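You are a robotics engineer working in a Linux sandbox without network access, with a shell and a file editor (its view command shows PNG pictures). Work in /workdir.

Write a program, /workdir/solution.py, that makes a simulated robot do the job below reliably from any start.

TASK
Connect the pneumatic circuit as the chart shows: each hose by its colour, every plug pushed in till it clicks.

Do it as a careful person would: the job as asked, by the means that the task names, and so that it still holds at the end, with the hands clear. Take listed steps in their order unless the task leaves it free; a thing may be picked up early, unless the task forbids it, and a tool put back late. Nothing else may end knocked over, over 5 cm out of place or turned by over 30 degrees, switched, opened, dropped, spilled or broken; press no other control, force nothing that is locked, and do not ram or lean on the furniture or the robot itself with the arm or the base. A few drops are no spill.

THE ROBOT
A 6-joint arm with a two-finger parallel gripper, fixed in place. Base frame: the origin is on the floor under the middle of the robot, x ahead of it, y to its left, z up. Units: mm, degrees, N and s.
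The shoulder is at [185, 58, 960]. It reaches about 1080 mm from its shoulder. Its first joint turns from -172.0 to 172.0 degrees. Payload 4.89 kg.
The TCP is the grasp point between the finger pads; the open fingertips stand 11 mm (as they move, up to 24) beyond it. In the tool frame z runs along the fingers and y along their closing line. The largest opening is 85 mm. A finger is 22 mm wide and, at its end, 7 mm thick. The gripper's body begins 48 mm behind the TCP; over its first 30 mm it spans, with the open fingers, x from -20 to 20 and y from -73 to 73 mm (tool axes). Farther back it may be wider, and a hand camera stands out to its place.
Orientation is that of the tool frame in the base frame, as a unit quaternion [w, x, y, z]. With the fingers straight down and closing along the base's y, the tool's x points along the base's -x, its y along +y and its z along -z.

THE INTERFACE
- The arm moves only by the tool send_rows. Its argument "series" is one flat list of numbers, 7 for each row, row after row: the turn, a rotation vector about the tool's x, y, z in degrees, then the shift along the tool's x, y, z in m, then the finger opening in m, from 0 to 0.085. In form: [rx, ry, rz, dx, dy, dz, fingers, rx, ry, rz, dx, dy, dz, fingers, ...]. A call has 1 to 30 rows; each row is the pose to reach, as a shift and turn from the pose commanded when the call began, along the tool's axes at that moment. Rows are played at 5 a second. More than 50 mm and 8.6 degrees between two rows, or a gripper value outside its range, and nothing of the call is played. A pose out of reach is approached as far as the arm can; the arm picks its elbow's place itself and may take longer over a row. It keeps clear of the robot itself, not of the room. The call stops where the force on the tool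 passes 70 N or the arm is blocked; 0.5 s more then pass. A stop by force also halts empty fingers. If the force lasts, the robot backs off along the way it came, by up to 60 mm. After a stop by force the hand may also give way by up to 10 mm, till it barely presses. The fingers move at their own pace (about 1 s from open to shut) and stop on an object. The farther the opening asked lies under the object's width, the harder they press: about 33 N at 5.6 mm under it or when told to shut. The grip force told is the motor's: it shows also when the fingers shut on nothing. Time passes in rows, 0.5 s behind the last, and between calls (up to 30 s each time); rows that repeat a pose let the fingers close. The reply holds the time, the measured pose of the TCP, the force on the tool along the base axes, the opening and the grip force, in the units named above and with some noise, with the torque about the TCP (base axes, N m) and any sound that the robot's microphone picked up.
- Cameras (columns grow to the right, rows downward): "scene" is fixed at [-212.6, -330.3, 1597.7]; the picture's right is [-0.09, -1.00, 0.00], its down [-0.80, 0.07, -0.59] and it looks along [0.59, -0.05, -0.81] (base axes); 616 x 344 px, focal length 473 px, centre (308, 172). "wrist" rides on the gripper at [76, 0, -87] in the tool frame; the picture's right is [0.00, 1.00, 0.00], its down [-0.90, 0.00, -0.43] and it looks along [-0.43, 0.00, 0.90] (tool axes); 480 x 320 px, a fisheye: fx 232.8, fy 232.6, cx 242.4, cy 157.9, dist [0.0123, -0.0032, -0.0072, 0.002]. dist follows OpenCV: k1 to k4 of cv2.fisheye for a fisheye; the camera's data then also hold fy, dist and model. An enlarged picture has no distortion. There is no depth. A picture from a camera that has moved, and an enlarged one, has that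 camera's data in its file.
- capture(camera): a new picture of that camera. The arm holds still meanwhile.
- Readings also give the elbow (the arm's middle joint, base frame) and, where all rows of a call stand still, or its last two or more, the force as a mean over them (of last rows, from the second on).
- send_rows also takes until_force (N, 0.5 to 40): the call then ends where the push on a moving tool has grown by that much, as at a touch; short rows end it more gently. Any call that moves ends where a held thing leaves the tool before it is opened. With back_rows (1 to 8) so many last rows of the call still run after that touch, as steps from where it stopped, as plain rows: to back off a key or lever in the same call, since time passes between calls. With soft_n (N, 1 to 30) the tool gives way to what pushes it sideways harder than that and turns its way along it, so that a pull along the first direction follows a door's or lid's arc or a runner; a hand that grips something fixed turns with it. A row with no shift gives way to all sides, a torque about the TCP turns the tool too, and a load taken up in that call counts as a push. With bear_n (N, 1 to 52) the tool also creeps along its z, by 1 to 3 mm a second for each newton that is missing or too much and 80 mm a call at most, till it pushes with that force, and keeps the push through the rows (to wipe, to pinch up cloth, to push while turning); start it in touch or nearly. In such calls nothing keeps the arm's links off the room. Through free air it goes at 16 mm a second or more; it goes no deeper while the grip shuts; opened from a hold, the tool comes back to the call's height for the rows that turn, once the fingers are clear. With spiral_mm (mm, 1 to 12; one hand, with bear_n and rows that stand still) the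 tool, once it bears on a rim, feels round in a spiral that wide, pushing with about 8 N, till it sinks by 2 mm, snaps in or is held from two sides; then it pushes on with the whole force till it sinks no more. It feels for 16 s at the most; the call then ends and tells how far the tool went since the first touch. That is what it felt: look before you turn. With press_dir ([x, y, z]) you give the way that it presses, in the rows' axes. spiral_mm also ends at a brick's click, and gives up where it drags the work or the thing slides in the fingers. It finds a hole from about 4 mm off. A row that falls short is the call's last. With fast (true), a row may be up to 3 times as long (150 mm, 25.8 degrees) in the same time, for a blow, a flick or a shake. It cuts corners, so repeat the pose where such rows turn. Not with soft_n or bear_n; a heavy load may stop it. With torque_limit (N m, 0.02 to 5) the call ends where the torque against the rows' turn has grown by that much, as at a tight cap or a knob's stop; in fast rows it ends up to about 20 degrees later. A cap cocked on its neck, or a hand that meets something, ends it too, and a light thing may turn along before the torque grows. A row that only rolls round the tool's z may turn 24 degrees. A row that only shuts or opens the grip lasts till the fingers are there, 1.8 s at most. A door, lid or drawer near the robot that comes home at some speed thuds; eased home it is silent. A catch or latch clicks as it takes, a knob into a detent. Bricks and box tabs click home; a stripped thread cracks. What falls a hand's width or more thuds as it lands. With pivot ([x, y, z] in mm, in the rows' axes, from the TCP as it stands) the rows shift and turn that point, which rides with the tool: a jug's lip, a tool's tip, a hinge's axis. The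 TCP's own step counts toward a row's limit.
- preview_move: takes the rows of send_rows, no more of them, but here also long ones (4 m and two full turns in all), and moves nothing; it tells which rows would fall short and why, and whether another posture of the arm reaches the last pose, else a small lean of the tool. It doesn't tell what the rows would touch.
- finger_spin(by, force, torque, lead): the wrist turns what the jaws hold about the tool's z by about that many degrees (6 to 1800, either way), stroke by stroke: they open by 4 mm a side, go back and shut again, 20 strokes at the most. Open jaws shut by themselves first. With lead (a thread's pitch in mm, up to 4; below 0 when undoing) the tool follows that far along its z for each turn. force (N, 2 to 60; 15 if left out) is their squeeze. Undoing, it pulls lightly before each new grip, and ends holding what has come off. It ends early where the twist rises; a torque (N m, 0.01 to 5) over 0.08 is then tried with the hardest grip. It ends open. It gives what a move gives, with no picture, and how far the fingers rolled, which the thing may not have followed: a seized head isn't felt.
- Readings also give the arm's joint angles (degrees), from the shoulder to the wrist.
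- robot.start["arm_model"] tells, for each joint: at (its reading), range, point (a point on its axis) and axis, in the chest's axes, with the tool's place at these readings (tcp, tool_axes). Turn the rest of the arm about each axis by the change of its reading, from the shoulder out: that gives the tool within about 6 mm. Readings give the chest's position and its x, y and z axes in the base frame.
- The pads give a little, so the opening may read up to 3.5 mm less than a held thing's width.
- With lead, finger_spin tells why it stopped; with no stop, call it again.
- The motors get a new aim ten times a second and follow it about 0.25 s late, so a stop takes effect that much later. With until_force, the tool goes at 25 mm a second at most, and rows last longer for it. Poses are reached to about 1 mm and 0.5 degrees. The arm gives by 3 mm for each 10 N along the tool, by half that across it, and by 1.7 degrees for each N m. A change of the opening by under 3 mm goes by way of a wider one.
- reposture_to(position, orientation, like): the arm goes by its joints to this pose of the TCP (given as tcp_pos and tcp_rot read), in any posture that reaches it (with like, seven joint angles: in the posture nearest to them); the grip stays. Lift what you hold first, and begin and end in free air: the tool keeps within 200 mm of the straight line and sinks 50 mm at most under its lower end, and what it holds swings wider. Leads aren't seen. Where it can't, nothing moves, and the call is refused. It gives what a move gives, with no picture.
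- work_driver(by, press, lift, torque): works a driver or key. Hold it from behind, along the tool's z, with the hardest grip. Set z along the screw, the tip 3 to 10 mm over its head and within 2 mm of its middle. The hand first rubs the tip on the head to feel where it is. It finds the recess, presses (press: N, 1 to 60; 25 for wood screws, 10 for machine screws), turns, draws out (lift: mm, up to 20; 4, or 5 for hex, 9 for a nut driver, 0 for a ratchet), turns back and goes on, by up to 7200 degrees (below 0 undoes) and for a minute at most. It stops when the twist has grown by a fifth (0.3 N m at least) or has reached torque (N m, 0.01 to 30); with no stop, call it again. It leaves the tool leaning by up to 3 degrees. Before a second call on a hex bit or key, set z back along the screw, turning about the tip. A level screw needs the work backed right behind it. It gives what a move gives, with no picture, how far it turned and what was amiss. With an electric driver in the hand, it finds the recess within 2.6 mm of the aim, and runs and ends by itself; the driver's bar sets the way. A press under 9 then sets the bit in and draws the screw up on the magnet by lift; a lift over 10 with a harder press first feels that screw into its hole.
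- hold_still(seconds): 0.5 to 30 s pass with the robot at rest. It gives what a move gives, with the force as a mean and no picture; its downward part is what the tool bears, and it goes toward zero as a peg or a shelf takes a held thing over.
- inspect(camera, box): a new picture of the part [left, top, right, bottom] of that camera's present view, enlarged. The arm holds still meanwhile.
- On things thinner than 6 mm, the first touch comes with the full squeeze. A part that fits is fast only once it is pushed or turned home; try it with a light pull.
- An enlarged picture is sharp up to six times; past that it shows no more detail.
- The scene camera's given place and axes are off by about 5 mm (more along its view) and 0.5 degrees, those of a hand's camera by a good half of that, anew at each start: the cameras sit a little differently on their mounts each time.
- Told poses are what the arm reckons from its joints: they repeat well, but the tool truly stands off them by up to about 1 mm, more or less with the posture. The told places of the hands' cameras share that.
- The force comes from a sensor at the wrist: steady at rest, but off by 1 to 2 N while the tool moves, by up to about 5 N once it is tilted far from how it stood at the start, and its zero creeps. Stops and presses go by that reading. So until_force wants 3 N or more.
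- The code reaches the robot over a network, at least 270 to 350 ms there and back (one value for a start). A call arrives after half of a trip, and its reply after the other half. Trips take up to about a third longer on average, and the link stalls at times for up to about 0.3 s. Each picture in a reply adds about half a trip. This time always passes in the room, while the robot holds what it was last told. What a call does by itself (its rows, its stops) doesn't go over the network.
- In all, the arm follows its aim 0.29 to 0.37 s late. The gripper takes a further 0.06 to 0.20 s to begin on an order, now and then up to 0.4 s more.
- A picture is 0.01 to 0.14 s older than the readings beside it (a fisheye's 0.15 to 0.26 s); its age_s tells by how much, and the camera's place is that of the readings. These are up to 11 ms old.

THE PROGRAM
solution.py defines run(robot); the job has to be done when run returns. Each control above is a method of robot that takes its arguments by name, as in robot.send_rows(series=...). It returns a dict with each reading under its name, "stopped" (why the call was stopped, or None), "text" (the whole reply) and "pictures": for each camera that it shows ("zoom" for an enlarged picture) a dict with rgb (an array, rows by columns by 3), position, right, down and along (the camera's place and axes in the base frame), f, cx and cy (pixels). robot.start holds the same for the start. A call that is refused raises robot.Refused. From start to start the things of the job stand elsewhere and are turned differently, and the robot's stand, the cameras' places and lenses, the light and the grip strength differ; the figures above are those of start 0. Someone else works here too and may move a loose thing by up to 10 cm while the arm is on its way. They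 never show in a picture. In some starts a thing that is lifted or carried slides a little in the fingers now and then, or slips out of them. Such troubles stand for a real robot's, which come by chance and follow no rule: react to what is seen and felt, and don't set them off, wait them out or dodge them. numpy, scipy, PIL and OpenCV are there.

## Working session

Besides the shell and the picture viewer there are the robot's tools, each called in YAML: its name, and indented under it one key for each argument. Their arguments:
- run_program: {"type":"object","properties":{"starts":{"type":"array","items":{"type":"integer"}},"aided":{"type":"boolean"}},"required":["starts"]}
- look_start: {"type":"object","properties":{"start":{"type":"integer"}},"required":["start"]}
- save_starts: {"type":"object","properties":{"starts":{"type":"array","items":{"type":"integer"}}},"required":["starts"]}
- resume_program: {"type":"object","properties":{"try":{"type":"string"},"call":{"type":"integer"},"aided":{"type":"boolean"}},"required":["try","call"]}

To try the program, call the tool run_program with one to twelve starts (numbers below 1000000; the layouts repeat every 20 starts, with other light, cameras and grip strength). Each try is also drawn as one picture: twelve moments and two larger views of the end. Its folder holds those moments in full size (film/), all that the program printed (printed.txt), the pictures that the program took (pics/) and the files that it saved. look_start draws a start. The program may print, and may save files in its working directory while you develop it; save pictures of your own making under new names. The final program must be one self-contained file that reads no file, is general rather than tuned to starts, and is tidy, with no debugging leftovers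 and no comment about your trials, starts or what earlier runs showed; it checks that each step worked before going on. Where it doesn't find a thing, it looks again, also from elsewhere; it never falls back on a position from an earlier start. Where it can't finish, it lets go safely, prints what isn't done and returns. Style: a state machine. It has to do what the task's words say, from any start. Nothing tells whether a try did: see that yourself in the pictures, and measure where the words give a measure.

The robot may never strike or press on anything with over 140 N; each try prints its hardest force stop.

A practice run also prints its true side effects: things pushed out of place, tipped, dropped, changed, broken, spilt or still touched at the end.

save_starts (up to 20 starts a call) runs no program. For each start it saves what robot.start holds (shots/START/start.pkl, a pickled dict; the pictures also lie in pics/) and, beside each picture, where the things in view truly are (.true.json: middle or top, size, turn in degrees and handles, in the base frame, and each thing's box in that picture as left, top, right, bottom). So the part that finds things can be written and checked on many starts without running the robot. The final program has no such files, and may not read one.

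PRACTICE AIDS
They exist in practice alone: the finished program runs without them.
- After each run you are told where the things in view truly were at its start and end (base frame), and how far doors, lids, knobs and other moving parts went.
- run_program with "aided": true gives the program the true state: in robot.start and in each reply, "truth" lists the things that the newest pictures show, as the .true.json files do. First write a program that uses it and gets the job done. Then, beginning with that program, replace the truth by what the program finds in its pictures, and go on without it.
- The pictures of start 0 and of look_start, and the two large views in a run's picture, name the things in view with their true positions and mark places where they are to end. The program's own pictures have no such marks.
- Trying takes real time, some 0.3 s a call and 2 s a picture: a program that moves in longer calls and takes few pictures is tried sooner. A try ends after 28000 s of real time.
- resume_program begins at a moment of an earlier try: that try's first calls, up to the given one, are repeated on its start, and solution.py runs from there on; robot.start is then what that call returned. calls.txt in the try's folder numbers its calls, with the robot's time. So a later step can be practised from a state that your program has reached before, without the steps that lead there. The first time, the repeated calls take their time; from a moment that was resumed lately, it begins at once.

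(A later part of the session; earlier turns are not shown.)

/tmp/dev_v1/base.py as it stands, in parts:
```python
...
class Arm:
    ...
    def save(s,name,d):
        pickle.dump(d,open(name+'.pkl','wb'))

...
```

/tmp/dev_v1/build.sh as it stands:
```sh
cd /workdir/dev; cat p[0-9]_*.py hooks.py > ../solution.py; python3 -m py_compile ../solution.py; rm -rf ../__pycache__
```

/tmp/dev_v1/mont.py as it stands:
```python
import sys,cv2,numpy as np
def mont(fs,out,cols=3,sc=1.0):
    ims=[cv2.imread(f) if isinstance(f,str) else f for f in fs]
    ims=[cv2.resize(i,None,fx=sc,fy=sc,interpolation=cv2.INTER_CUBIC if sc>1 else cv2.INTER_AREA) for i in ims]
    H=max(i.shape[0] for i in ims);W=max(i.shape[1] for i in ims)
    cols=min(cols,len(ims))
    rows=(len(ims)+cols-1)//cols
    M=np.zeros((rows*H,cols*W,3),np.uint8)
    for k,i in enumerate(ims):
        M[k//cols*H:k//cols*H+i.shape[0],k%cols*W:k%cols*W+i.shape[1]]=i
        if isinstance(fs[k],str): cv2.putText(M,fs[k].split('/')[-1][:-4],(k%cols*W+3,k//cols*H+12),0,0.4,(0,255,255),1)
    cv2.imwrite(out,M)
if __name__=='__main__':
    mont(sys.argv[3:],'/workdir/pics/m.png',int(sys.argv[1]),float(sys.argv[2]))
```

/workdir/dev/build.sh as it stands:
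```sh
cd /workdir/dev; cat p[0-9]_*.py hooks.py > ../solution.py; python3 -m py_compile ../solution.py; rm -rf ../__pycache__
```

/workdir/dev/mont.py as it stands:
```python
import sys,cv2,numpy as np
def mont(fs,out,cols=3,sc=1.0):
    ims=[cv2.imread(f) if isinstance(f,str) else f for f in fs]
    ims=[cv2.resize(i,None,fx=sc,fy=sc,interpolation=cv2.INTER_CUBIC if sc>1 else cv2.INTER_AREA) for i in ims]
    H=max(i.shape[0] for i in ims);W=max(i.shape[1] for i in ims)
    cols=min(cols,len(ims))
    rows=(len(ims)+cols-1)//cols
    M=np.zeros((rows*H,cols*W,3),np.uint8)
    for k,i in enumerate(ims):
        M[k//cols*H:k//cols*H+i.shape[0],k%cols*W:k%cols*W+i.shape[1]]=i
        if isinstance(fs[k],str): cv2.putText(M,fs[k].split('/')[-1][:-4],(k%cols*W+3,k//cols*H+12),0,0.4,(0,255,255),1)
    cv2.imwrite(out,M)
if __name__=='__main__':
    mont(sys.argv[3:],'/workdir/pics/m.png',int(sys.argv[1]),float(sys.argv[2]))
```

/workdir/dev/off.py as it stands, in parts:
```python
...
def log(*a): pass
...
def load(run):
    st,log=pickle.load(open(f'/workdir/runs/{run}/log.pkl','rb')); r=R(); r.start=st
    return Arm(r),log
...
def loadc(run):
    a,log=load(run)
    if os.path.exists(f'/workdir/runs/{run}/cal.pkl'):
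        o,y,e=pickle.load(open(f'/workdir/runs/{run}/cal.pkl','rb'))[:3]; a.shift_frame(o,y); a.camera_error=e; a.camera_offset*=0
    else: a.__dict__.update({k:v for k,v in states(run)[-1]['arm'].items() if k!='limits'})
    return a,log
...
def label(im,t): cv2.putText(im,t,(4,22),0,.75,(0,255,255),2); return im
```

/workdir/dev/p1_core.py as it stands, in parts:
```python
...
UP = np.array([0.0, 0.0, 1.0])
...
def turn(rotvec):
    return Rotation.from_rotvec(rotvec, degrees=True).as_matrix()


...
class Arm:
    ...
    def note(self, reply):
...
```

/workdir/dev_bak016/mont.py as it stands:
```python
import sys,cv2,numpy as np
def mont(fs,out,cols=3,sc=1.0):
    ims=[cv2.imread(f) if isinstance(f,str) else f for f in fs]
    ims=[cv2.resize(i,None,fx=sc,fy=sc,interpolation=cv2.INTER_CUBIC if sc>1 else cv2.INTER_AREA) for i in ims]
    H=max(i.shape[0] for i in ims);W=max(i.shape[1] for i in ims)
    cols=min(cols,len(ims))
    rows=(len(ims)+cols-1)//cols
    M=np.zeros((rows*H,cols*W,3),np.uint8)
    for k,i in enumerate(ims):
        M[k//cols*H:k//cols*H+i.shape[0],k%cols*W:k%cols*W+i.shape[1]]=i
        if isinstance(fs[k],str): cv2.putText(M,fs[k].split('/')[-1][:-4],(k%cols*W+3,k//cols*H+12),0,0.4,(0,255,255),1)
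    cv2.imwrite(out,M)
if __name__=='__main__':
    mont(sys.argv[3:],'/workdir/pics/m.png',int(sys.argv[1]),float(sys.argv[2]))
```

View /tmp/ends.png

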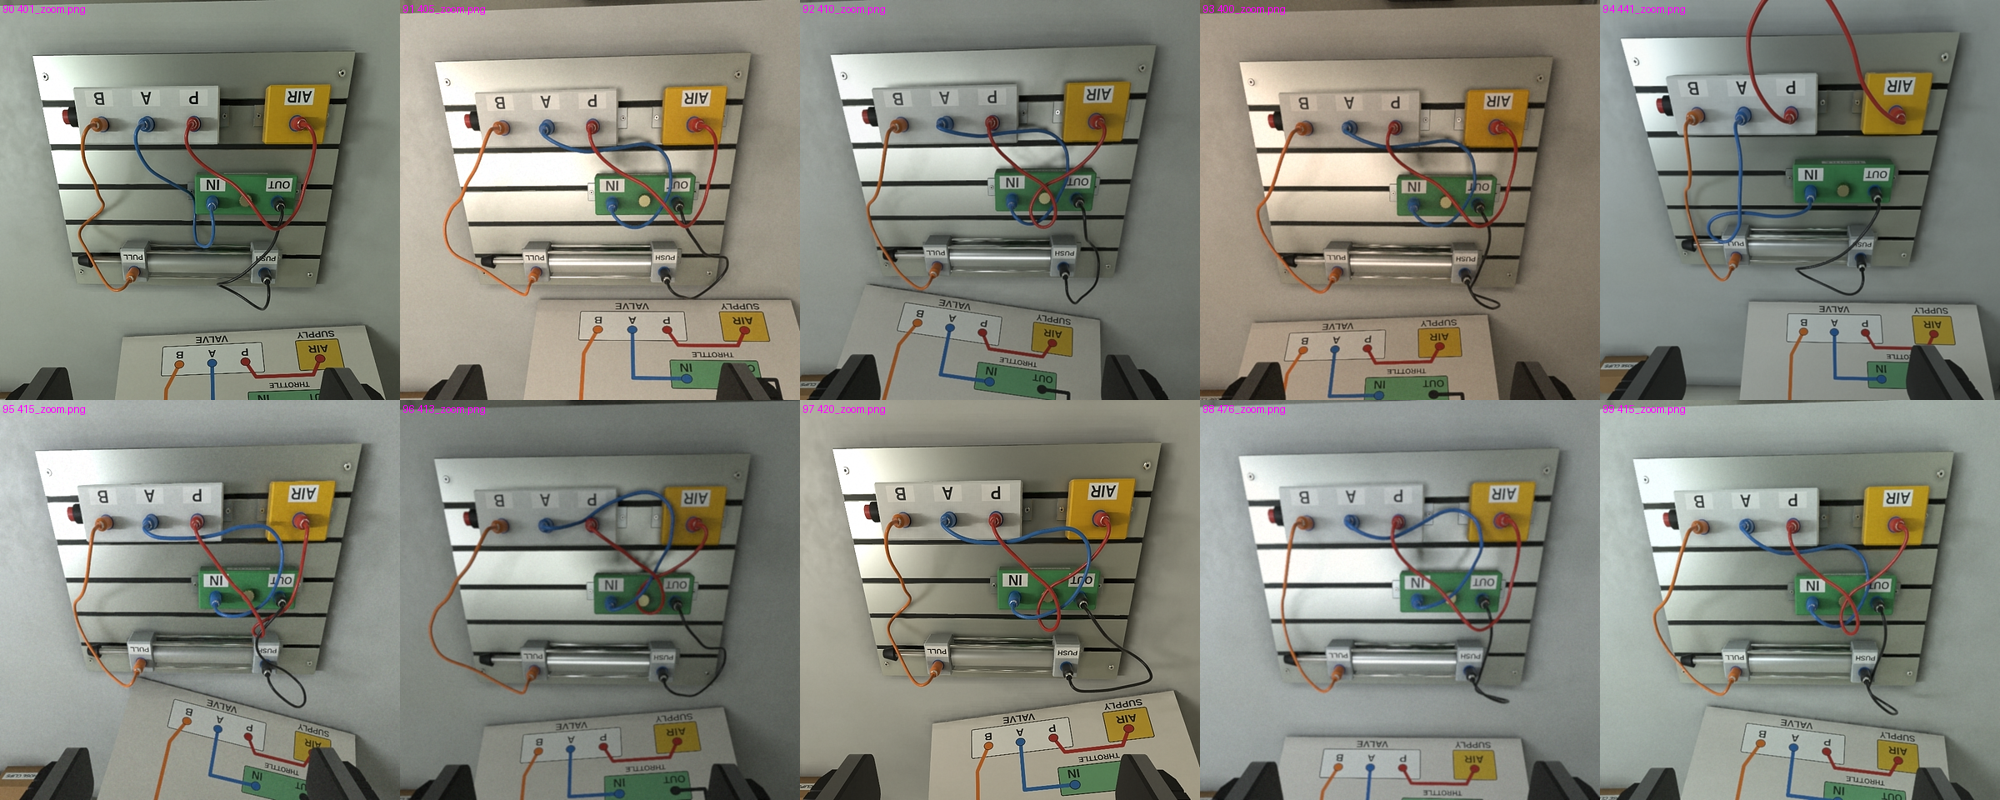

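View /workdir/runs/039_start94/film.png

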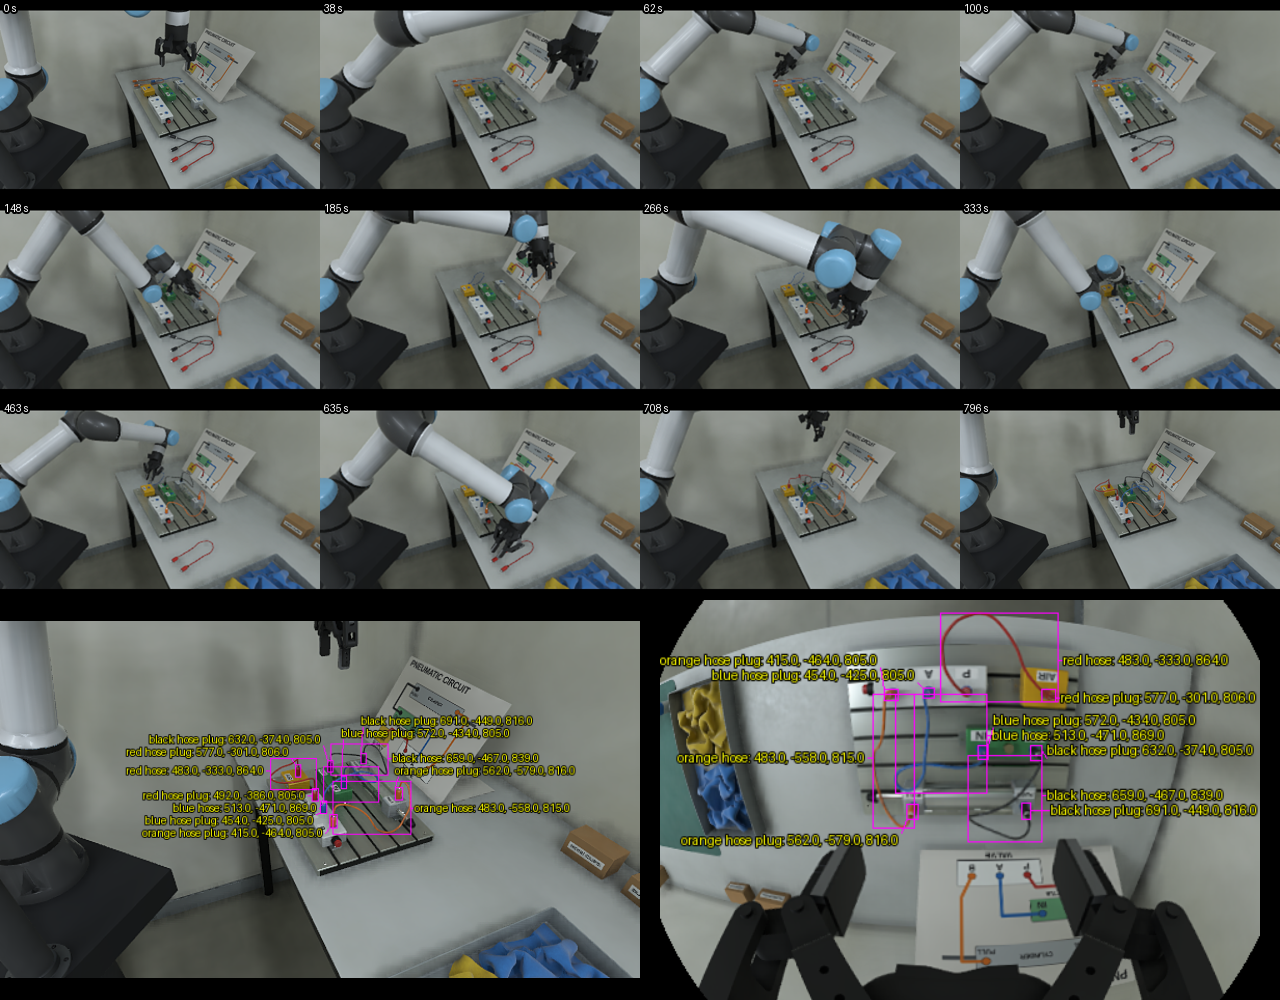

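```bash
cd /workdir; python3 - <<'E'
from PIL import Image, ImageDraw
import glob,json
for s in range(90,100):
    fs=sorted(glob.glob(f'runs/039_start{s}/pics/*_zoom.png'))
    low=[f for f in fs if json.load(open(f[:-4]+'.json'))['position'][2]<975]
    print(s,len(fs),len(low))
    if s==98: keep=low
W=280
im=Image.new('RGB',(W*7,W*((len(keep)+6)//7)))
for k,f in enumerate(keep):
    i=Image.open(f).convert('RGB'); i.thumbnail((W,W)); ImageDraw.Draw(i).text((3,3),f.split('/')[-1],fill=(255,0,255)); im.paste(i,(k%7*W,k//7*W))
im.save('/tmp/s98.png')
E
```

```text
90 79 16
91 81 16
92 79 16
93 79 16
94 89 18
95 80 17
96 83 18
97 81 17
98 88 20
99 80 17
```

View /tmp/s98.png

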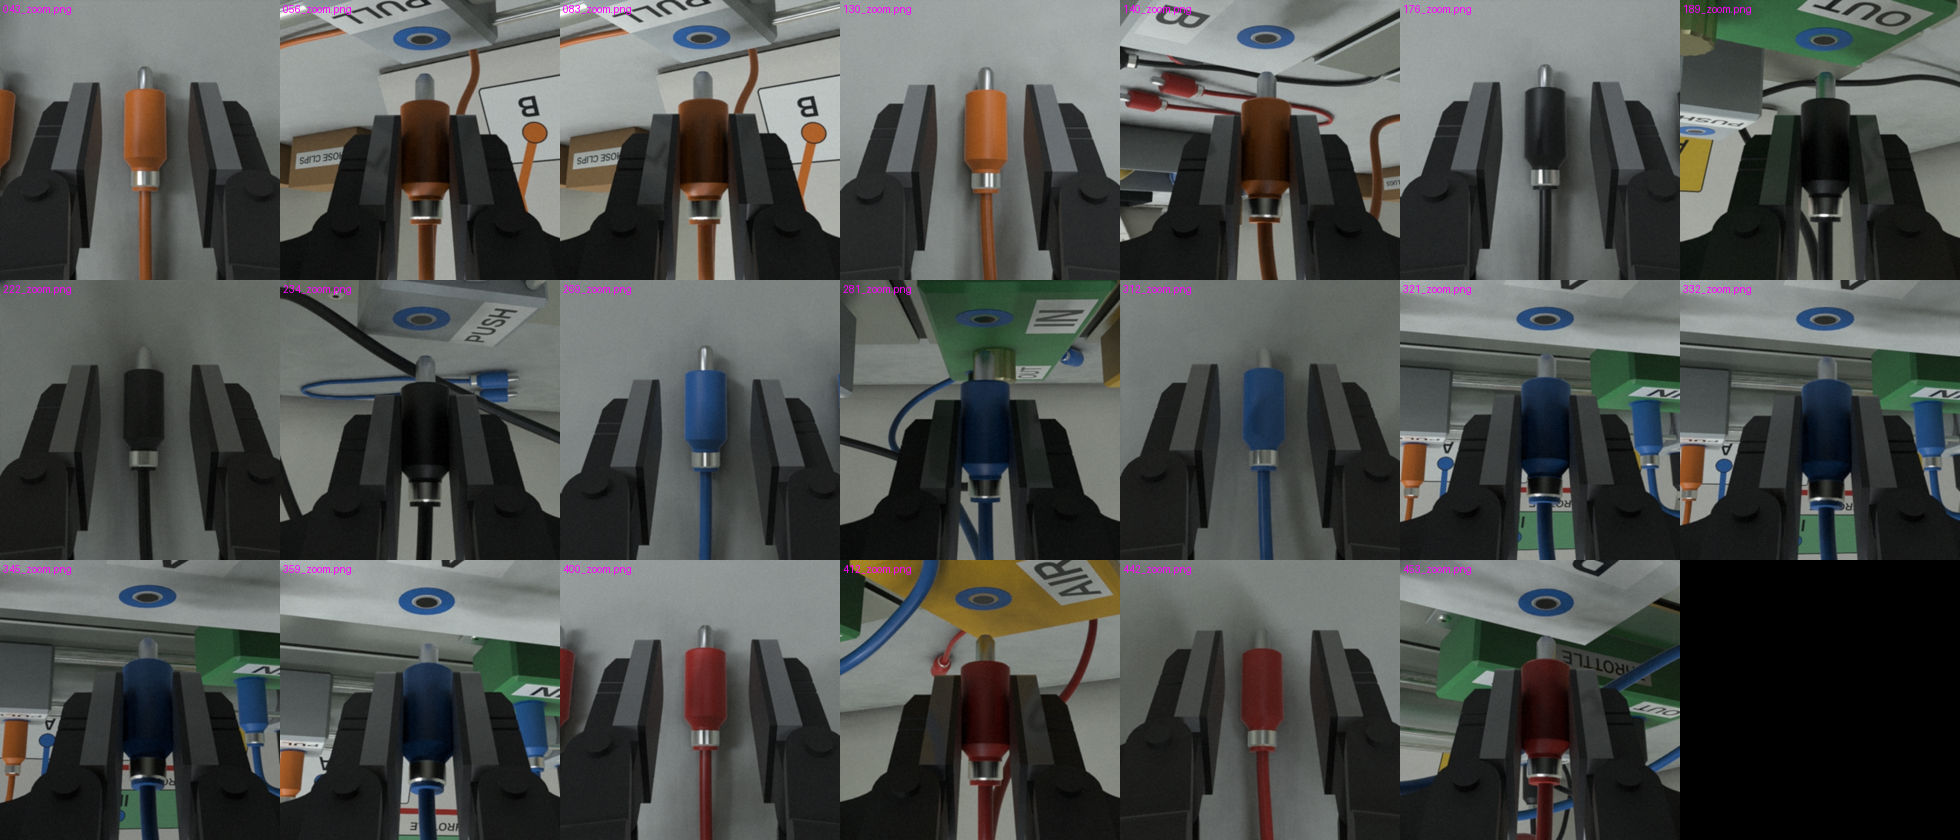

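```bash
cd /workdir; cat dev/hooks.py; grep -n "log(\|trace(" dev/p5_job.py; cd dev; sh build.sh
```

```text
# ---- development hooks
import pickle as _pk, time as _time, traceback as _tb, base64 as _b64
np.set_printoptions(precision=1,suppress=True,linewidth=200)
_LOG=[]; _ST=[]; _RESUME=None; _MAX=999
def log(*a):
    _LOG.append('%d '%len(_REC.log)+' '.join('%.2f'%x if isinstance(x,(float,np.floating)) else str(x) for x in a))
def _pack(o):
    if isinstance(o,(Plug,Grasp,Plan)): return {'__c':type(o).__name__,**{k:_pack(v) for k,v in o.__dict__.items()}}
    if isinstance(o,Counter): return Counter(o)
    if isinstance(o,dict): return {k:_pack(v) for k,v in o.items() if k not in('arm','room','robot','reply')}
    if isinstance(o,(list,tuple)): return type(o)(_pack(v) for v in o)
    return o.copy() if isinstance(o,np.ndarray) else o
def _unpack(o):
    if isinstance(o,Counter): return o
    if isinstance(o,dict):
        d={k:_unpack(v) for k,v in o.items()}
        if d.get('__c')=='Plan': d.setdefault('partner',None)
        return globals()[d.pop('__c')](**d) if '__c' in d else d
    return type(o)(_unpack(v) for v in o) if isinstance(o,(list,tuple)) else o
def _restore(job,s):
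    job.__dict__.update(_unpack(s['job'])); job.room.__dict__.update(_unpack(s['room'])); job.arm.__dict__.update({k:v for k,v in _unpack(s['arm']).items() if k!='limits'})
def trace(job,state):
    a=job.arm; n=state.__name__
    if len(_ST)>=_MAX: raise KeyError('enough')
    if n=='pick_up':
        p=job.plan; g=p.grasp
        log('PLAN t=%d'%a.reply['time'],g.plug.colour,g.plug.centre,'hd %.0f rise %.0f sc %.2f slant %.0f jaws %.0f gcost %.1f'%(heading_of(g.plug.axis),90-angle_between(g.plug.axis,UP),g.plug.score,90-angle_between(g.held.axis,UP),g.jaws,g.cost),'->',p.port,'h %.0f cost %.1f'%(p.heading,p.cost),*(['spot',p.spot.centre[:2],'%.0f'%heading_of(p.spot.axis)] if p.spot else []))
    if n in('search','press_home'): log('!!',n)
    _ST.append(dict(i=len(_REC.log),state=n,job=_pack(job.__dict__),room=_pack(job.room.__dict__),arm=_pack(a.__dict__)))
class _Rec:
    def __init__(s, robot):
        s._r=robot; s.start=robot.start; s.Refused=robot.Refused; s.log=[]
    def __getattr__(s,n):
        f=getattr(s._r,n)
        def g(**kw):
            d=f(**kw); s.log.append((n,kw,d))
            if d.get('heard') and 'snap' not in str(d['heard']): log('!! heard',d['heard'])
            return d
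        return g
_run=run
def run(robot):
    global _REC
    _REC=r=_Rec(robot)
    if _RESUME:
        s,r.start,reply=_pk.loads(_b64.b64decode(_RESUME))
        def find_board(job):
            _restore(job,s); job.arm.reply=reply
            return getattr(job,s['state'])
        Job.find_board=find_board
    try: _run(r)
    except Exception:
        log('!! CRASH',_tb.format_exc()); print('CRASH')
    finally:
        open('log.txt','w').write('\n'.join(_LOG)+'\n')
        open('log.pkl','wb').write(_pk.dumps((r.start,r.log)))
        _pk.dump(_ST,open('states.pkl','wb'))
77:            log("   touch", arm.pos - goal, arm.force)
107:            log("  push", arm.pos[2] - depth, arm.force[2] - self.idle, arm.clicked)
119:        log("   tug" if home else "!! tug", arm.pos[2] - limit + 0.8, arm.force[2] - self.idle)
154:        log("calibrate", self.arm.origin, self.arm.yaw, self.arm.camera_error)
161:            log("chart", pose, circuit and len(circuit))
217:        log("   pregrasp", seen.score, (seen.centre - plug.centre) @ np.array([plug.axis, grasp.axes[:, 1], UP]).T, angle_between(seen.axis, plug.axis))
224:        log("   closed", arm.opening, arm.reply["grip_force"], arm.force, arm.pos - grasp.pos)
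235:            log("  leg", arm.pos, arm.force, arm.opening)
250:            log("   held", fits[-1].score, arm.axes @ (fits[-1].at(PLUG_TIP) - grasp.held.at(PLUG_TIP)) @ np.array([level(plan.heading), level(plan.heading + 90), UP]).T, angle_between(fits[-1].axis, grasp.held.axis), "ring", ring)
281:                log("!! sweep", side, swing)
300:            log("   probe", probe, flush[2] - arm.pos[2], arm.force[2] - self.idle)
314:        log("   toe", (arm.pos + arm.axes @ TOE - PORTS[plan.port])[2])
335:        log("   neck", arm.opening, arm.force)
356:            log("!! empty again", port)
361:            log("chart", pose, circuit == self.circuit)
385:        log("!! pinch", end, grasp.pos, grasp.cost, arm.opening)
398:        log("!! put down", self.place, [leg[-1][0] for leg in legs])
401:            log("  laying", arm.reply["stopped"], arm.pos, arm.force)
427:            trace(job, state)
431:            log("!! setback", setback)
```

run_program:
  starts: [98,96,97]
  aided: true

```text
start 98: the program ran to its end; ended at 765 s after 364 calls; force stops 0; side effects: none; picture: runs/040_start98/film.png
truly, at the start (base frame, mm): red hose middle [203.0, -733.0, 743.0]; red hose plug middle [165.0, -633.0, 747.0], turned -145.0 degrees; red hose plug middle [122.0, -662.0, 747.0], turned -145.0 degrees; blue hose middle [732.0, -205.0, 743.0]; blue hose plug middle [643.0, -145.0, 747.0], turned -110.0 degrees; blue hose plug middle [625.0, -194.0, 747.0], turned -110.0 degrees; black hose middle [241.0, -618.0, 743.0]; black hose plug middle [179.0, -531.0, 747.0], turned -131.0 degrees; black hose plug middle [145.0, -570.0, 747.0], turned -131.0 degrees; orange hose middle [583.0, -283.0, 743.0]; orange hose plug middle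 [523.0, -194.0, 747.0], turned -132.0 degrees; orange hose plug middle [489.0, -232.0, 747.0], turned -132.0 degrees; yellow cloth middle [-41.0, -797.0, 757.0], its own corners [[83.0, -781.0, 745.0], [-37.0, -661.0, 745.0], [-162.0, -799.0, 745.0], [-25.0, -916.0, 745.0]], 45% lying open
truly, at the end (base frame, mm): red hose middle [440.0, -373.0, 849.0]; red hose plug middle [436.0, -301.0, 805.0], turned -150.0 degrees; red hose plug middle [350.0, -386.0, 805.0], turned 27.0 degrees; blue hose middle [402.0, -384.0, 828.0]; blue hose plug middle [431.0, -434.0, 805.0], turned 45.0 degrees; blue hose plug middle [312.0, -425.0, 805.0], turned 167.0 degrees; black hose middle [533.0, -434.0, 839.0]; black hose plug middle [550.0, -448.0, 815.0], turned -47.0 degrees; black hose plug middle [490.0, -374.0, 805.0], turned -105.0 degrees; orange hose middle [332.0, -569.0, 826.0]; orange hose plug middle [420.0, -578.0, 815.0], turned -164.0 degrees; orange hose plug middle [273.0, -464.0, 805.0], turned -141.0 degrees
All eight plugs have clicked in.

start 96: the program ran to its end; ended at 752 s after 374 calls; force stops 0; side effects: none; picture: runs/040_start96/film.png
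truly, at the start (base frame, mm): red hose middle [208.0, -627.0, 743.0]; red hose plug middle [133.0, -550.0, 747.0], turned -122.0 degrees; red hose plug middle [105.0, -594.0, 747.0], turned -122.0 degrees; blue hose middle [746.0, -117.0, 743.0]; blue hose plug middle [667.0, -44.0, 747.0], turned -119.0 degrees; blue hose plug middle [642.0, -90.0, 747.0], turned -119.0 degrees; black hose middle [327.0, -633.0, 743.0]; black hose plug middle [271.0, -542.0, 747.0], turned -135.0 degrees; black hose plug middle [235.0, -579.0, 747.0], turned -135.0 degrees; orange hose middle [702.0, -279.0, 743.0]; orange hose plug middle [634.0, -195.0, 747.0], turned -127.0 degrees; orange hose plug middle [603.0, -237.0, 747.0], turned -127.0 degrees; yellow cloth middle [-6.0, -762.0, 757.0], its own corners [[118.0, -745.0, 745.0], [-1.0, -626.0, 745.0], [-127.0, -763.0, 745.0], [10.0, -881.0, 745.0]], 45% lying open
truly, at the end (base frame, mm): red hose middle [468.0, -332.0, 829.0]; red hose plug middle [387.0, -351.0, 806.0], turned -78.0 degrees; red hose plug middle [471.0, -266.0, 805.0], turned -61.0 degrees; blue hose middle [425.0, -335.0, 817.0]; blue hose plug middle [348.0, -389.0, 805.0], turned -119.0 degrees; blue hose plug middle [466.0, -398.0, 805.0], turned -44.0 degrees; black hose middle [608.0, -367.0, 815.0]; black hose plug middle [526.0, -339.0, 805.0], turned -159.0 degrees; black hose plug middle [586.0, -413.0, 815.0], turned -89.0 degrees; orange hose middle [363.0, -532.0, 843.0]; orange hose plug middle [308.0, -428.0, 805.0], turned 48.0 degrees; orange hose plug middle [455.0, -543.0, 815.0], turned -149.0 degrees
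All eight plugs have clicked in.

start 97: the program ran to its end; ended at 1280 s after 563 calls; force stops 0; side effects: none; picture: runs/040_start97/film.png
truly, at the start (base frame, mm): red hose middle [295.0, -760.0, 743.0]; red hose plug middle [258.0, -659.0, 747.0], turned -146.0 degrees; red hose plug middle [215.0, -688.0, 747.0], turned -146.0 degrees; blue hose middle [757.0, -181.0, 743.0]; blue hose plug middle [707.0, -86.0, 747.0], turned -139.0 degrees; blue hose plug middle [668.0, -120.0, 747.0], turned -139.0 degrees; black hose middle [286.0, -603.0, 743.0]; black hose plug middle [213.0, -524.0, 747.0], turned -124.0 degrees; black hose plug middle [184.0, -567.0, 747.0], turned -124.0 degrees; orange hose middle [689.0, -337.0, 743.0]; orange hose plug middle [633.0, -245.0, 747.0], turned -135.0 degrees; yellow cloth middle [30.0, -797.0, 757.0], its own corners [[154.0, -781.0, 745.0], [34.0, -661.0, 745.0], [-91.0, -799.0, 745.0], [46.0, -916.0, 745.0]], 45% lying open
truly, at the end (base frame, mm): red hose middle [514.0, -363.0, 857.0]; red hose plug middle [422.0, -386.0, 805.0], turned -126.0 degrees; red hose plug middle [506.0, -301.0, 805.0], turned -120.0 degrees; blue hose middle [479.0, -386.0, 848.0]; blue hose plug middle [501.0, -433.0, 805.0], turned 29.0 degrees; blue hose plug middle [383.0, -424.0, 806.0], turned 171.0 degrees; black hose middle [624.0, -409.0, 815.0]; black hose plug middle [621.0, -447.0, 816.0], turned -76.0 degrees; black hose plug middle [561.0, -374.0, 806.0], turned 150.0 degrees; orange hose middle [411.0, -553.0, 813.0]; orange hose plug middle [344.0, -464.0, 805.0], turned 175.0 degrees; orange hose plug middle [491.0, -579.0, 815.0], turned 135.0 degrees
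Setback: the black plug does not sit right in the fingers
Setback: the black hose offers no hold
All eight plugs have clicked in.
```

```bash
cd /workdir; cp dev/final_v3.py solution.py; for s in 98 96 97; do echo == $s; grep -E "!!|tug|PLAN" runs/040_start$s/log.txt | cut -c1-170; done; echo; sed -n 270,325p runs/039_start98/calls.txt | tr '\n' ';'
```

```text
== 98
34 PLAN t=54 orange [-138.4  -13.4    7. ] hd -87 rise 0 sc 1.30 slant 45 jaws 25 gcost 0.0 -> PULL h -120 cost 2.4 spot [430. 270.] 15
58    tug 0.30 -6.32
73 PLAN t=137 orange [432.9 264.6   7. ] hd 7 rise 0 sc 1.30 slant 45 jaws 25 gcost 0.0 -> B h -150 cost 1.1
97    tug 0.50 -6.80
114 PLAN t=226 black [395.2 -15.5   7. ] hd -86 rise 0 sc 1.11 slant 45 jaws 25 gcost 0.0 -> OUT h -60 cost 1.1 spot [-200.  210.] 150
138    tug 0.40 -5.22
153 PLAN t=312 black [-208.2  208.8    7. ] hd 168 rise 0 sc 1.22 slant 45 jaws 25 gcost 0.0 -> PUSH h 15 cost 1.6
174    tug 0.40 -6.99
191 PLAN t=397 blue [-210.2   58.7    7. ] hd -65 rise 0 sc 1.30 slant 45 jaws 25 gcost 0.9 -> A h -150 cost 5.0 spot [400. -45.] 0
218    tug 0.50 -7.21
233 PLAN t=486 blue [381.1 -13.3   7. ] hd -28 rise 0 sc 1.30 slant 45 jaws 25 gcost 0.8 -> IN h -135 cost 1.6
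258    tug 0.30 -6.64
275 PLAN t=572 red [425.8  42.7   7. ] hd -100 rise 0 sc 1.28 slant 45 jaws 25 gcost 0.0 -> AIR h -105 cost 2.4 spot [-185.  150.] 135
302    tug 0.50 -7.23
317 PLAN t=661 red [-154.3  149.1    7. ] hd 154 rise 0 sc 1.30 slant 45 jaws 25 gcost 0.0 -> P h -60 cost 2.4
335 !! tug 0.00 16.46
341 !! sweep 0 0
354    tug 0.30 -4.80
== 96
34 PLAN t=52 orange [-113.5   71.9    7. ] hd -82 rise 0 sc 1.30 slant 45 jaws 25 gcost 0.0 -> PULL h -105 cost 1.4 spot [460. 210.] 0
61    tug 0.70 -6.08
76 PLAN t=140 orange [423.3 225.1   7. ] hd -10 rise 0 sc 1.30 slant 45 jaws 25 gcost 0.0 -> B h -150 cost 0.9
101    tug 0.40 -6.70
118 PLAN t=227 black [388.3  55.1   7. ] hd -90 rise 0 sc 1.10 slant 45 jaws 25 gcost 0.0 -> PUSH h -45 cost 0.4 spot [-200.  105.] -165
143    tug 0.20 -6.85
158 PLAN t=309 black [-194.   115.1    7. ] hd -145 rise 0 sc 1.09 slant 45 jaws 25 gcost 0.0 -> OUT h -60 cost 0.6
184    tug 0.50 -6.72
201 PLAN t=393 blue [-244.9   -4.5    7. ] hd -74 rise 0 sc 1.30 slant 30 jaws 25 gcost 2.0 -> IN h 0 cost 5.9 spot [-170.   15.] -165
226    tug 0.60 -8.59
241 PLAN t=476 blue [-156.     9.7    7. ] hd -141 rise 0 sc 1.30 slant 45 jaws 25 gcost 0.0 -> A h -60 cost 2.0
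266    tug 0.50 -7.18
283 PLAN t=560 red [491.  -25.1   7. ] hd -77 rise 0 sc 1.30 slant 45 jaws 25 gcost 0.0 -> AIR h -15 cost 2.3 spot [-215.  105.] 150
309    tug 0.40 -6.67
324 PLAN t=647 red [-225.2   88.     7. ] hd 177 rise 0 sc 1.30 slant 52 jaws 25 gcost 0.6 -> P h 0 cost 2.2
364    tug 0.40 -7.25
== 97
32 PLAN t=59 orange [-129.4   49.8    7. ] hd -89 rise 0 sc 1.30 slant 45 jaws 25 gcost 0.0 -> B h -135 cost 2.2 spot [475. -30.] 0
61    tug 0.50 -7.05
76 PLAN t=156 orange [472.7 -46.6   7. ] hd -25 rise 0 sc 1.30 slant 45 jaws 25 gcost 0.0 -> PULL h 135 cost 1.6
103    tug 0.20 -7.01
120 PLAN t=252 black [409.7 -39.5   7. ] hd -88 rise 0 sc 0.82 slant 45 jaws 25 gcost 0.0 -> PUSH h -30 cost 1.3 spot [-170.   45.] -150
140 !! setback the black plug does not sit right in the fingers
141 !! put down [-155.  165.    7.] [array([ 38.8, 175.5, 475. ]), array([-215.,  -50.,  475.]), array([-215.,  -50.,  292.]), array([-155. ,  156.6,  220. ]), array([-15
164 PLAN t=402 black [-154.6  162.1    7. ] hd 118 rise 0 sc 0.90 slant 45 jaws 25 gcost 0.0 -> OUT h -45 cost 3.2 spot [-185.  -15.] -150
186 !! tug 0.00 17.53
192 !! sweep -60 0
199 !! tug 0.00 16.02
205 !! sweep 0 -45
220    tug 0.60 -6.09
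229 !! search
277 !! setback the black hose offers no hold
284 !! search
337 !! pinch [-69.5  47.1   7. ] [-61.   51.9  45. ] 1.46 3.20
338 !! put down [-170.  -30.    7.] [array([-38.7,  63.2, 200.4]), array([-71.5,  32.9, 164. ]), array([-88.8,  21.2, 123. ]), array([-89. ,  17.5,  57.5])]
358 PLAN t=781 black [-104.8   11.1   10.1] hd -136 rise -17 sc 1.15 slant 45 jaws 25 gcost 0.7 -> PUSH h 15 cost 1.9
383    tug 0.40 -4.75
400 PLAN t=893 blue [-242.8  -13.9    7. ] hd -90 rise 0 sc 1.30 slant 45 jaws 25 gcost 0.0 -> A h -135 cost 2.7 spot [430. -15.] 0
425    tug 0.30 -7.11
440 PLAN t=1008 blue [423.4   5.6   7. ] hd -19 rise 0 sc 1.30 slant 45 jaws 25 gcost 0.4 -> IN h -135 cost 2.1
468    tug 0.10 -5.58
485 PLAN t=1105 red [478.9  67.6   7. ] hd -101 rise 0 sc 1.29 slant 38 jaws 25 gcost 0.6 -> AIR h -75 cost 4.0 spot [-215.   60.] 165
513    tug 0.40 -7.18
528 PLAN t=1201 red [-209.    61.6    7. ] hd -169 rise 0 sc 1.30 slant 45 jaws 25 gcost 0.0 -> P h -60 cost 1.4
553    tug 0.40 -7.53

270 546.4 s inspect;271 548.4 s send_rows;272 550.4 s send_rows;273 552.1 s send_rows;274 555.7 s send_rows;275 562.7 s send_rows;276 566.3 s send_rows;277 568.3 s send_rows;278 568.6 s inspect;279 571.5 s send_rows;280 573.9 s send_rows;281 575.9 s send_rows;282 577.6 s send_rows;283 579.4 s send_rows;284 580.6 s send_rows;285 583.0 s send_rows;286 584.6 s send_rows;287 586.2 s send_rows;288 587.8 s send_rows;289 588.1 s inspect;290 595.4 s send_rows;291 597.0 s send_rows;292 598.5 s send_rows;293 600.2 s send_rows;294 602.4 s send_rows;295 604.1 s send_rows;296 605.9 s send_rows;297 607.7 s send_rows;298 609.0 s send_rows;299 611.4 s send_rows;300 613.0 s send_rows;301 613.3 s inspect;302 617.3 s send_rows;303 622.8 s send_rows;304 624.4 s send_rows;305 626.0 s send_rows;306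 628.4 s send_rows;307 630.1 s send_rows;308 631.9 s send_rows;309 633.7 s send_rows;310 635.5 s send_rows;311 636.9 s send_rows;312 639.3 s send_rows;313 640.9 s send_rows;314 641.2 s inspect;315 645.2 s send_rows;316 651.4 s send_rows;317 653.0 s send_rows;318 654.6 s send_rows;319 656.2 s send_rows;320 658.5 s send_rows;321 660.4 s send_rows;322 662.1 s send_rows;323 663.9 s send_rows;324 665.7 s send_rows;325 667.5 s send_rows;
```

```bash
cd /workdir; awk '$1>=324 && $1<=355' runs/040_start98/log.txt | cut -c1-150; echo; awk '$1>=120 && $1<=141' runs/040_start97/log.txt | cut -c1-150;  awk '$1>=164 && $1<=221' runs/040_start97/log.txt | cut -c1-150; echo; awk '$1>=324' runs/040_start96/log.txt | cut -c1-150
```

```text
325   leg [128.5 -15.6 131.9] [ 1.4 -1.6  1. ] 13.90
328    held 0.67 [-0.7 -0.3  0. ] 2.00 ring [-0.5 -0.2]
332    probe (0, 0) 3.52 5.97
333   push 7.48 9.22 False
334   push 6.18 13.51 False
335   push 4.48 16.46 False
335    toe 5.09
335 !! tug 0.00 16.46
341    held 0.71 [-0.2 -0.   1. ] 0.00 ring [-1.  -0.2]
341 !! sweep 0 0
346    probe (0, 0) 2.64 5.88
347   push 7.56 9.39 False
348   push 6.96 12.54 False
349   push 3.16 9.68 True
350   push 2.66 17.08 True
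350    toe 2.20
354    tug 0.30 -4.80

120 PLAN t=252 black [409.7 -39.5   7. ] hd -88 rise 0 sc 0.82 slant 45 jaws 25 gcost 0.0 -> PUSH h -30 cost 1.3 spot [-170.   45.] -150
122    pregrasp 0.88 [ 0.5 -4.7  0. ] 11.56
125    closed 14.40 20.80 [0.  0.7 0.3] [0.3 0.7 0.6]
126   leg [409.5 -22.3 135.5] [-0.3  0.4  0.4] 14.40
127   leg [368.4  23.4 464.5] [-0.6 -1.1 -2.2] 14.40
128   leg [-170.3   -4.8  465.7] [-0.6 -1.6 -1.9] 14.40
129   leg [ 38.6 176.  142.5] [-0.2 -1.2 -1.6] 14.40
133    held 0.52 [ 2.4  1.6 -1.1] 6.00 ring [0.  0.4]
137    held 0.51 [ 0.2  1.3 -1. ] 0.00 ring [0.  0.4]
140    held 0.52 [ 0.2 -0.7 -0.9] 0.00 ring [0.  0.4]
140 !! setback the black plug does not sit right in the fingers
141 !! put down [-155.  165.    7.] [array([ 38.8, 175.5, 475. ]), array([-215.,  -50.,  475.]), array([-215.,  -50.,  292.]), array([-155. ,  156.6, 
164 PLAN t=402 black [-154.6  162.1    7. ] hd 118 rise 0 sc 0.90 slant 45 jaws 25 gcost 0.0 -> OUT h -45 cost 3.2 spot [-185.  -15.] -150
166    pregrasp 1.16 [0.7 0.8 0. ] 0.27
169    closed 13.70 21.00 [-1.  -1.6 -0.9] [ 0.2 -0.3  0.6]
170   leg [-146.5  147.6  135.8] [-0.8 -1.7 -1.5] 13.70
172   leg [-108.5   88.5  464.5] [-1.3 -2.  -2. ] 13.70
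173   leg [-193.5  -72.9  466. ] [-0.8 -1.6 -1.6] 13.70
174   leg [ 25.9  76.7 131.3] [-1.1 -1.6 -1.3] 13.70
178    held 0.70 [-0.4 -1.  -0.5] 0.00 ring [0.5 0. ]
182    probe (0, 0) 3.10 3.39
183   push 7.40 6.95 False
184   push 5.70 10.56 False
185   push 5.00 13.98 False
186   push 3.90 17.53 False
186    toe 5.08
186 !! tug 0.00 17.53
192    held 0.72 [0.7 0.5 0.3] 2.00 ring None
192 !! sweep -60 0
196    probe (0, 0) 3.01 5.23
197   push 7.59 7.89 False
198   push 6.49 11.86 False
199   push 5.39 16.02 False
199    toe 6.19
199 !! tug 0.00 16.02
205    held 0.71 [-0.1 -0.6  0.5] 0.00 ring None
205 !! sweep 0 -45
210    probe (0, 0) 3.26 6.32
211   push 7.64 9.39 False
212   push 6.84 12.60 False
213   push 2.84 9.75 True
214   push 2.54 15.40 True
214    toe 2.87
220    tug 0.60 -6.09

324 PLAN t=647 red [-225.2   88.     7. ] hd 177 rise 0 sc 1.30 slant 52 jaws 25 gcost 0.6 -> P h 0 cost 2.2
326    pregrasp 1.30 [-0.2  0.3  0. ] 0.05
329    closed 14.00 25.80 [ 0.5 -0.8  0.4] [ 0.7 -0.7  0. ]
330   leg [-206.8   86.7  134. ] [ 0.6 -0.9  0.1] 14.00
332   leg [137.4  -0.6 131.4] [ 0.2 -0.5  0.4] 14.00
335    held 0.55 [ 0.3  0.  -0.9] 0.00 ring [-5.5  3.6]
339    held 0.64 [ 0.2  0.1 -0.5] 0.00 ring [-5.5  3.6]
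343    probe (0, 0) 0.58 13.64
346    probe (2, 0) 0.38 14.10
349    probe (-2, 0) 0.38 14.09
352    probe (0, 2) 0.28 14.48
355    probe (0, -2) 2.58 6.12
356   push 7.42 9.38 False
357   push 6.62 12.48 False
358   push 2.82 11.47 True
359   push 2.52 18.04 True
359    toe 3.62
364    tug 0.40 -7.25
```

```bash
cd /workdir/dev; cat > /tmp/p.py <<'E'
exec(open('off.py').read())
for run,rng in (('040_start98',range(329,352)),('040_start97',range(180,215))):
    a,lg=loadc(run); print(run)
    for i in rng:
        n,kw,d=lg[i]
        if 'tcp_pos' in d and n=='send_rows':
            a.note(d); print(i+1,a.pos,a.force,np.round(a.axes.T@turn(-a.yaw*UP)@np.array(d['wrist_torque'])*100),d['opening'],d['grip_force'],d.get('heard') or '')
E
python3 /tmp/p.py; cd ..; python3 - <<'E'
import glob,re
for f in sorted(glob.glob('runs/036_*/log.txt')+glob.glob('runs/040_*/log.txt')):
    out=[];port=None;last=None;grip=None
    for l in open(f):
        w=l.split()
        if 'PLAN' in w: port=w[w.index('->')+1]
        if w[1:2]==['closed']: grip=w[3]
        if w[1:2]==['probe']: last=None
        if w[1:2]==['push']:
            if w[4]=='False': last=(float(w[2]),float(w[3]))
            elif last: out.append(f'{port}:{last[1]:.0f}'); last=None
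        if w[1:3]==['!!','tug']: out.append(f'[{port} X {last} {w[3]}]')
    print(f[5:16],grip,*out)
E
```

```text
036_start50 24.40 B:10 PULL:12 OUT:12 PUSH:10 A:12 IN:10 AIR:10 P:10
036_start51 37.00 PULL:11 B:11 PUSH:13 OUT:11 A:11 IN:10 AIR:10 P:10
036_start52 35.50 PULL:11 B:11 PUSH:13 OUT:11 IN:10 A:12 AIR:10 P:10
036_start53 41.90 PULL:11 B:9 OUT:12 PUSH:10 IN:10 A:13 AIR:10 P:12
036_start54 43.60 PULL:11 B:12 OUT:10 PUSH:11 IN:12 A:11 AIR:9 P:12
036_start55 25.80 PULL:10 B:11 PUSH:11 OUT:11 A:12 IN:10 AIR:11 P:11
036_start56 45.00 PULL:11 B:12 PUSH:12 OUT:10 IN:10 A:13 AIR:12 P:13
036_start57 35.40 B:11 PULL:12 PUSH:11 OUT:12 A:12 IN:11 AIR:10 P:12
036_start58 39.60 PULL:10 B:11 OUT:12 PUSH:9 IN:10 A:11 B:12 AIR:9 P:12
036_start59 24.50 PULL:11 B:12 OUT:11 PUSH:12 IN:12 [IN X None 0.90] IN:11 A:14 AIR:12 P:12
036_start60 25.50 B:12 PULL:9 PUSH:10 OUT:10 A:9 IN:10 AIR:10 P:11
036_start65 23.10 B:11 PULL:10 OUT:11 PUSH:10 IN:11 A:12 AIR:12 P:11
040_start96 25.80 PULL:11 B:11 PUSH:11 OUT:12 IN:10 A:12 AIR:9 P:12
040_start97 20.70 B:11 PULL:11 [OUT X (3.9, 17.53) 0.00] [OUT X (5.39, 16.02) 0.00] OUT:13 PUSH:11 A:10 IN:11 AIR:11 P:11
040_start98 25.60 PULL:11 B:10 OUT:9 PUSH:11 A:12 IN:11 AIR:10 [P X (4.48, 16.46) 0.00] P:13Traceback (most recent call last):
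  File "/tmp/p.py", line 1, in <module>
    exec(open('off.py').read())
    ~~~~^^^^^^^^^^^^^^^^^^^^^^^
  File "<string>", line 3, in <module>
ModuleNotFoundError: No module named 'mont'
```

```bash
cd /workdir/dev; cat >> /tmp/p.py <<'E'
ims=[]
for run,idx in (('040_start98',(328,341)),('040_start97',(122,133,178,192,205))):
    a,lg=loadc(run)
    for i in idx:
        ims.append(label(cv2.resize(bgr(vw(a,lg[i-1])),(480,480)),f'{run[-2:]} {i}'))
ims.append(ims[0]*0)
cv2.imwrite('/tmp/m.png',np.vstack([np.hstack(ims[:4]),np.hstack(ims[4:])]))
E
PYTHONPATH=. python3 /tmp/p.py
```

```text
Traceback (most recent call last):
  File "/tmp/p.py", line 1, in <module>
    exec(open('off.py').read())
    ~~~~^^^^^^^^^^^^^^^^^^^^^^^
  File "<string>", line 2, in <module>
  File "/workdir/dev/p1_core.py", line 10, in <module>
    import cv2
ModuleNotFoundError: No module named 'cv2'
```

View /tmp/m.png

```text
The path /tmp/m.png does not exist. Please provide a valid path.
```

```bash
cd /workdir/dev; python3 - < /tmp/p.py
```

```text
040_start98
330 [129.6 -16.9  93.8] [ 1.3 -1.4  1.2] [ -1. -13.  -2.] 13.9 25.4 
331 [129.5 -16.9  94.7] [ 1.1 -1.2  1.1] [ -0. -12.   2.] 13.9 25.6 
332 [129.6 -16.3  87.7] [ 0.5 -4.4  7.1] [-14. -20.   0.] 13.9 25.7 
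333 [129.6 -16.5  86.7] [ 0.4 -2.8 10.3] [ -6. -26.  -0.] 13.9 25.6 
334 [129.4 -16.1  85.4] [-0.  -2.6 14.6] [-11. -45.  -0.] 13.7 25.7 
335 [129.7 -16.   83.7] [-2.1 -1.9 17.6] [-12. -49.   2.] 13.7 25.7 
336 [129.5 -15.8  83.9] [ 0.1 -1.4  7.9] [ -3. -31.  -0.] 13.7 26.2 
337 [129.8 -15.5  95.3] [ 1.3 -2.   0.6] [  0. -17.   1.] 13.7 25.8 
338 [129.3 -16.3 103. ] [ 1.7 -1.7  0.2] [ -5. -22.   1.] 13.7 25.3 
339 [130.3 -16.6 101.6] [ 1.6 -1.7  0.7] [ -4. -14.  -0.] 13.7 26.0 
340 [130.2 -16.5 101.6] [ 1.8 -2.1  0.6] [ -3. -21.   3.] 13.7 26.0 
342 [128.3 -17.   95. ] [ 1.6 -1.4  0.3] [ -5. -16.  -0.] 13.7 25.7 
343 [130.3 -16.4  93.1] [ 1.3 -2.3  0.8] [  2. -17.   2.] 13.7 26.4 
344 [130.  -17.5  92.9] [ 1.8 -1.6  0.7] [ -8. -15.  -1.] 13.7 25.6 
345 [129.2 -16.2  93. ] [ 1.8 -2.2  0.3] [  0. -21.  -2.] 13.7 25.9 
346 [129.7 -17.   87.4] [0.2 0.1 6.2] [ -6. -39.  -3.] 13.7 25.2 
347 [129.6 -17.   85.6] [ 1.2 -3.2  9.7] [ -5. -33.  -0.] 13.7 25.5 
348 [129.6 -16.9  85. ] [ 1.  -3.5 12.8] [ -8. -44.   1.] 13.7 26.1 
349 [129.6 -17.1  81.2] [ 1.  -2.5 10. ] [ -9. -30.   0.] 13.7 26.4 snap
350 [129.5 -16.9  80.7] [ 0.1 -2.7 17.4] [-11. -47.  -1.] 13.7 25.8 
351 [129.4 -16.7  80.8] [-0.1  2.   4. ] [  1. -32.   0.] 13.7 25.9 
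352 [129.3 -16.6  80.9] [ 0.7  2.5 -2. ] [ -4. -29.  -2.] 13.7 25.7 
040_start97
181 [27.7 77.9 94.5] [-1.5 -2.1  0.1] [ 25. -22.  -1.] 13.7 20.8 
182 [26.9 78.  88.7] [ 0.1 -1.4  3.5] [ 19. -20.  -3.] 13.7 20.5 
183 [27.2 78.  87.2] [-1.4 -1.8  7. ] [ 13. -33.   1.] 13.7 20.1 
184 [27.  77.6 85.5] [-1.6 -1.9 10.7] [ 14. -40.   1.] 13.7 20.5 
185 [27.4 77.5 84.8] [-2.5 -3.2 14.1] [ 13. -49.   1.] 13.7 20.2 
186 [27.  77.7 83.7] [-2.9 -3.1 17.6] [  9. -51.   3.] 13.7 20.4 
187 [26.6 78.  83.9] [-1.1  1.   4.2] [ 26. -36.  -2.] 13.7 20.7 
188 [25.7 78.  95.6] [-0.7 -1.6 -1.6] [ 20. -22.  -1.] 13.7 21.0 
189 [ 27.6  77.3 102.4] [-0.7 -1.1 -1.8] [ 15. -20.  -1.] 13.7 20.7 
190 [ 26.4  77.7 102.4] [-0.1 -1.8 -1.3] [ 16. -23.  -1.] 13.7 20.8 
191 [ 27.2  77.1 103.2] [-0.1 -1.6 -1.4] [ 13. -22.  -1.] 13.7 21.5 
193 [25.8 77.  95.3] [-1.  -1.3 -1.9] [ 21. -21.   0.] 13.7 20.8 
194 [25.9 77.1 95.3] [-0.6 -1.6 -1.5] [ 20. -23.  -1.] 13.7 21.3 
195 [26.  77.  94.3] [-0.4 -1.3 -1.7] [ 14. -26.  -4.] 13.7 20.9 
196 [26.3 77.6 88.5] [-1.  -2.1  3.5] [ 19. -30.  -2.] 13.7 21.0 
197 [26.3 77.5 87.1] [-1.3 -1.9  6.2] [ 18. -34.  -1.] 13.7 20.4 
198 [26.4 77.3 86. ] [-1.7 -2.4 10.2] [ 20. -42.   1.] 13.7 21.1 
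199 [26.7 77.5 84.9] [-1.8 -2.1 14.3] [ 13. -45.   1.] 13.7 20.2 
200 [26.6 77.7 85.1] [-1.6 -1.1  3.8] [ 20. -35.  -1.] 13.7 20.5 
201 [26.6 77.8 96.7] [-1.  -1.6 -1.4] [ 23. -17.   0.] 13.7 21.1 
202 [ 26.7  76.8 102.3] [-0.6 -1.3 -1.7] [ 18. -22.  -1.] 13.7 20.9 
203 [ 25.4  77.3 102.5] [-0.6 -1.4 -1.2] [ 18. -17.  -1.] 13.7 20.2 
204 [ 25.4  77.3 102.5] [-0.6 -1.5 -1.3] [ 18. -18.  -1.] 13.7 20.9 
206 [13.5 72.2 95. ] [-1.1 -1.4 -0.3] [ 12. -18.  -1.] 13.7 20.9 
207 [13.1 71.3 94.2] [-1.3 -1.1 -0.5] [ 14. -15.  -1.] 13.7 20.9 
208 [13.  71.4 94.3] [-1.3 -1.4 -0.6] [ 15. -21.  -3.] 13.7 21.0 
209 [13.  71.4 94.3] [-1.4 -1.3 -0.9] [ 17. -23.  -1.] 13.7 20.7 
210 [13.4 72.2 87.7] [ 0.8 -2.6  5.4] [ 24. -22.  -5.] 13.7 20.9 
211 [13.4 72.1 86.6] [ 0.2 -2.4  8.5] [ 13. -35.  -4.] 13.7 21.2 
212 [13.4 72.3 85.8] [ 0.7 -3.4 11.7] [ 24. -40.  -5.] 13.7 20.9 
213 [13.5 72.  81.8] [-1.2 -2.1  8.8] [ 13. -30.  -3.] 13.7 21.3 snap
214 [13.5 71.9 81.5] [-0.7 -3.3 14.5] [ 15. -49.  -3.] 13.7 21.4 
215 [13.6 72.1 81.7] [-1.1 -1.5  4.7] [ 20. -30.  -0.] 13.7 20.9 
```

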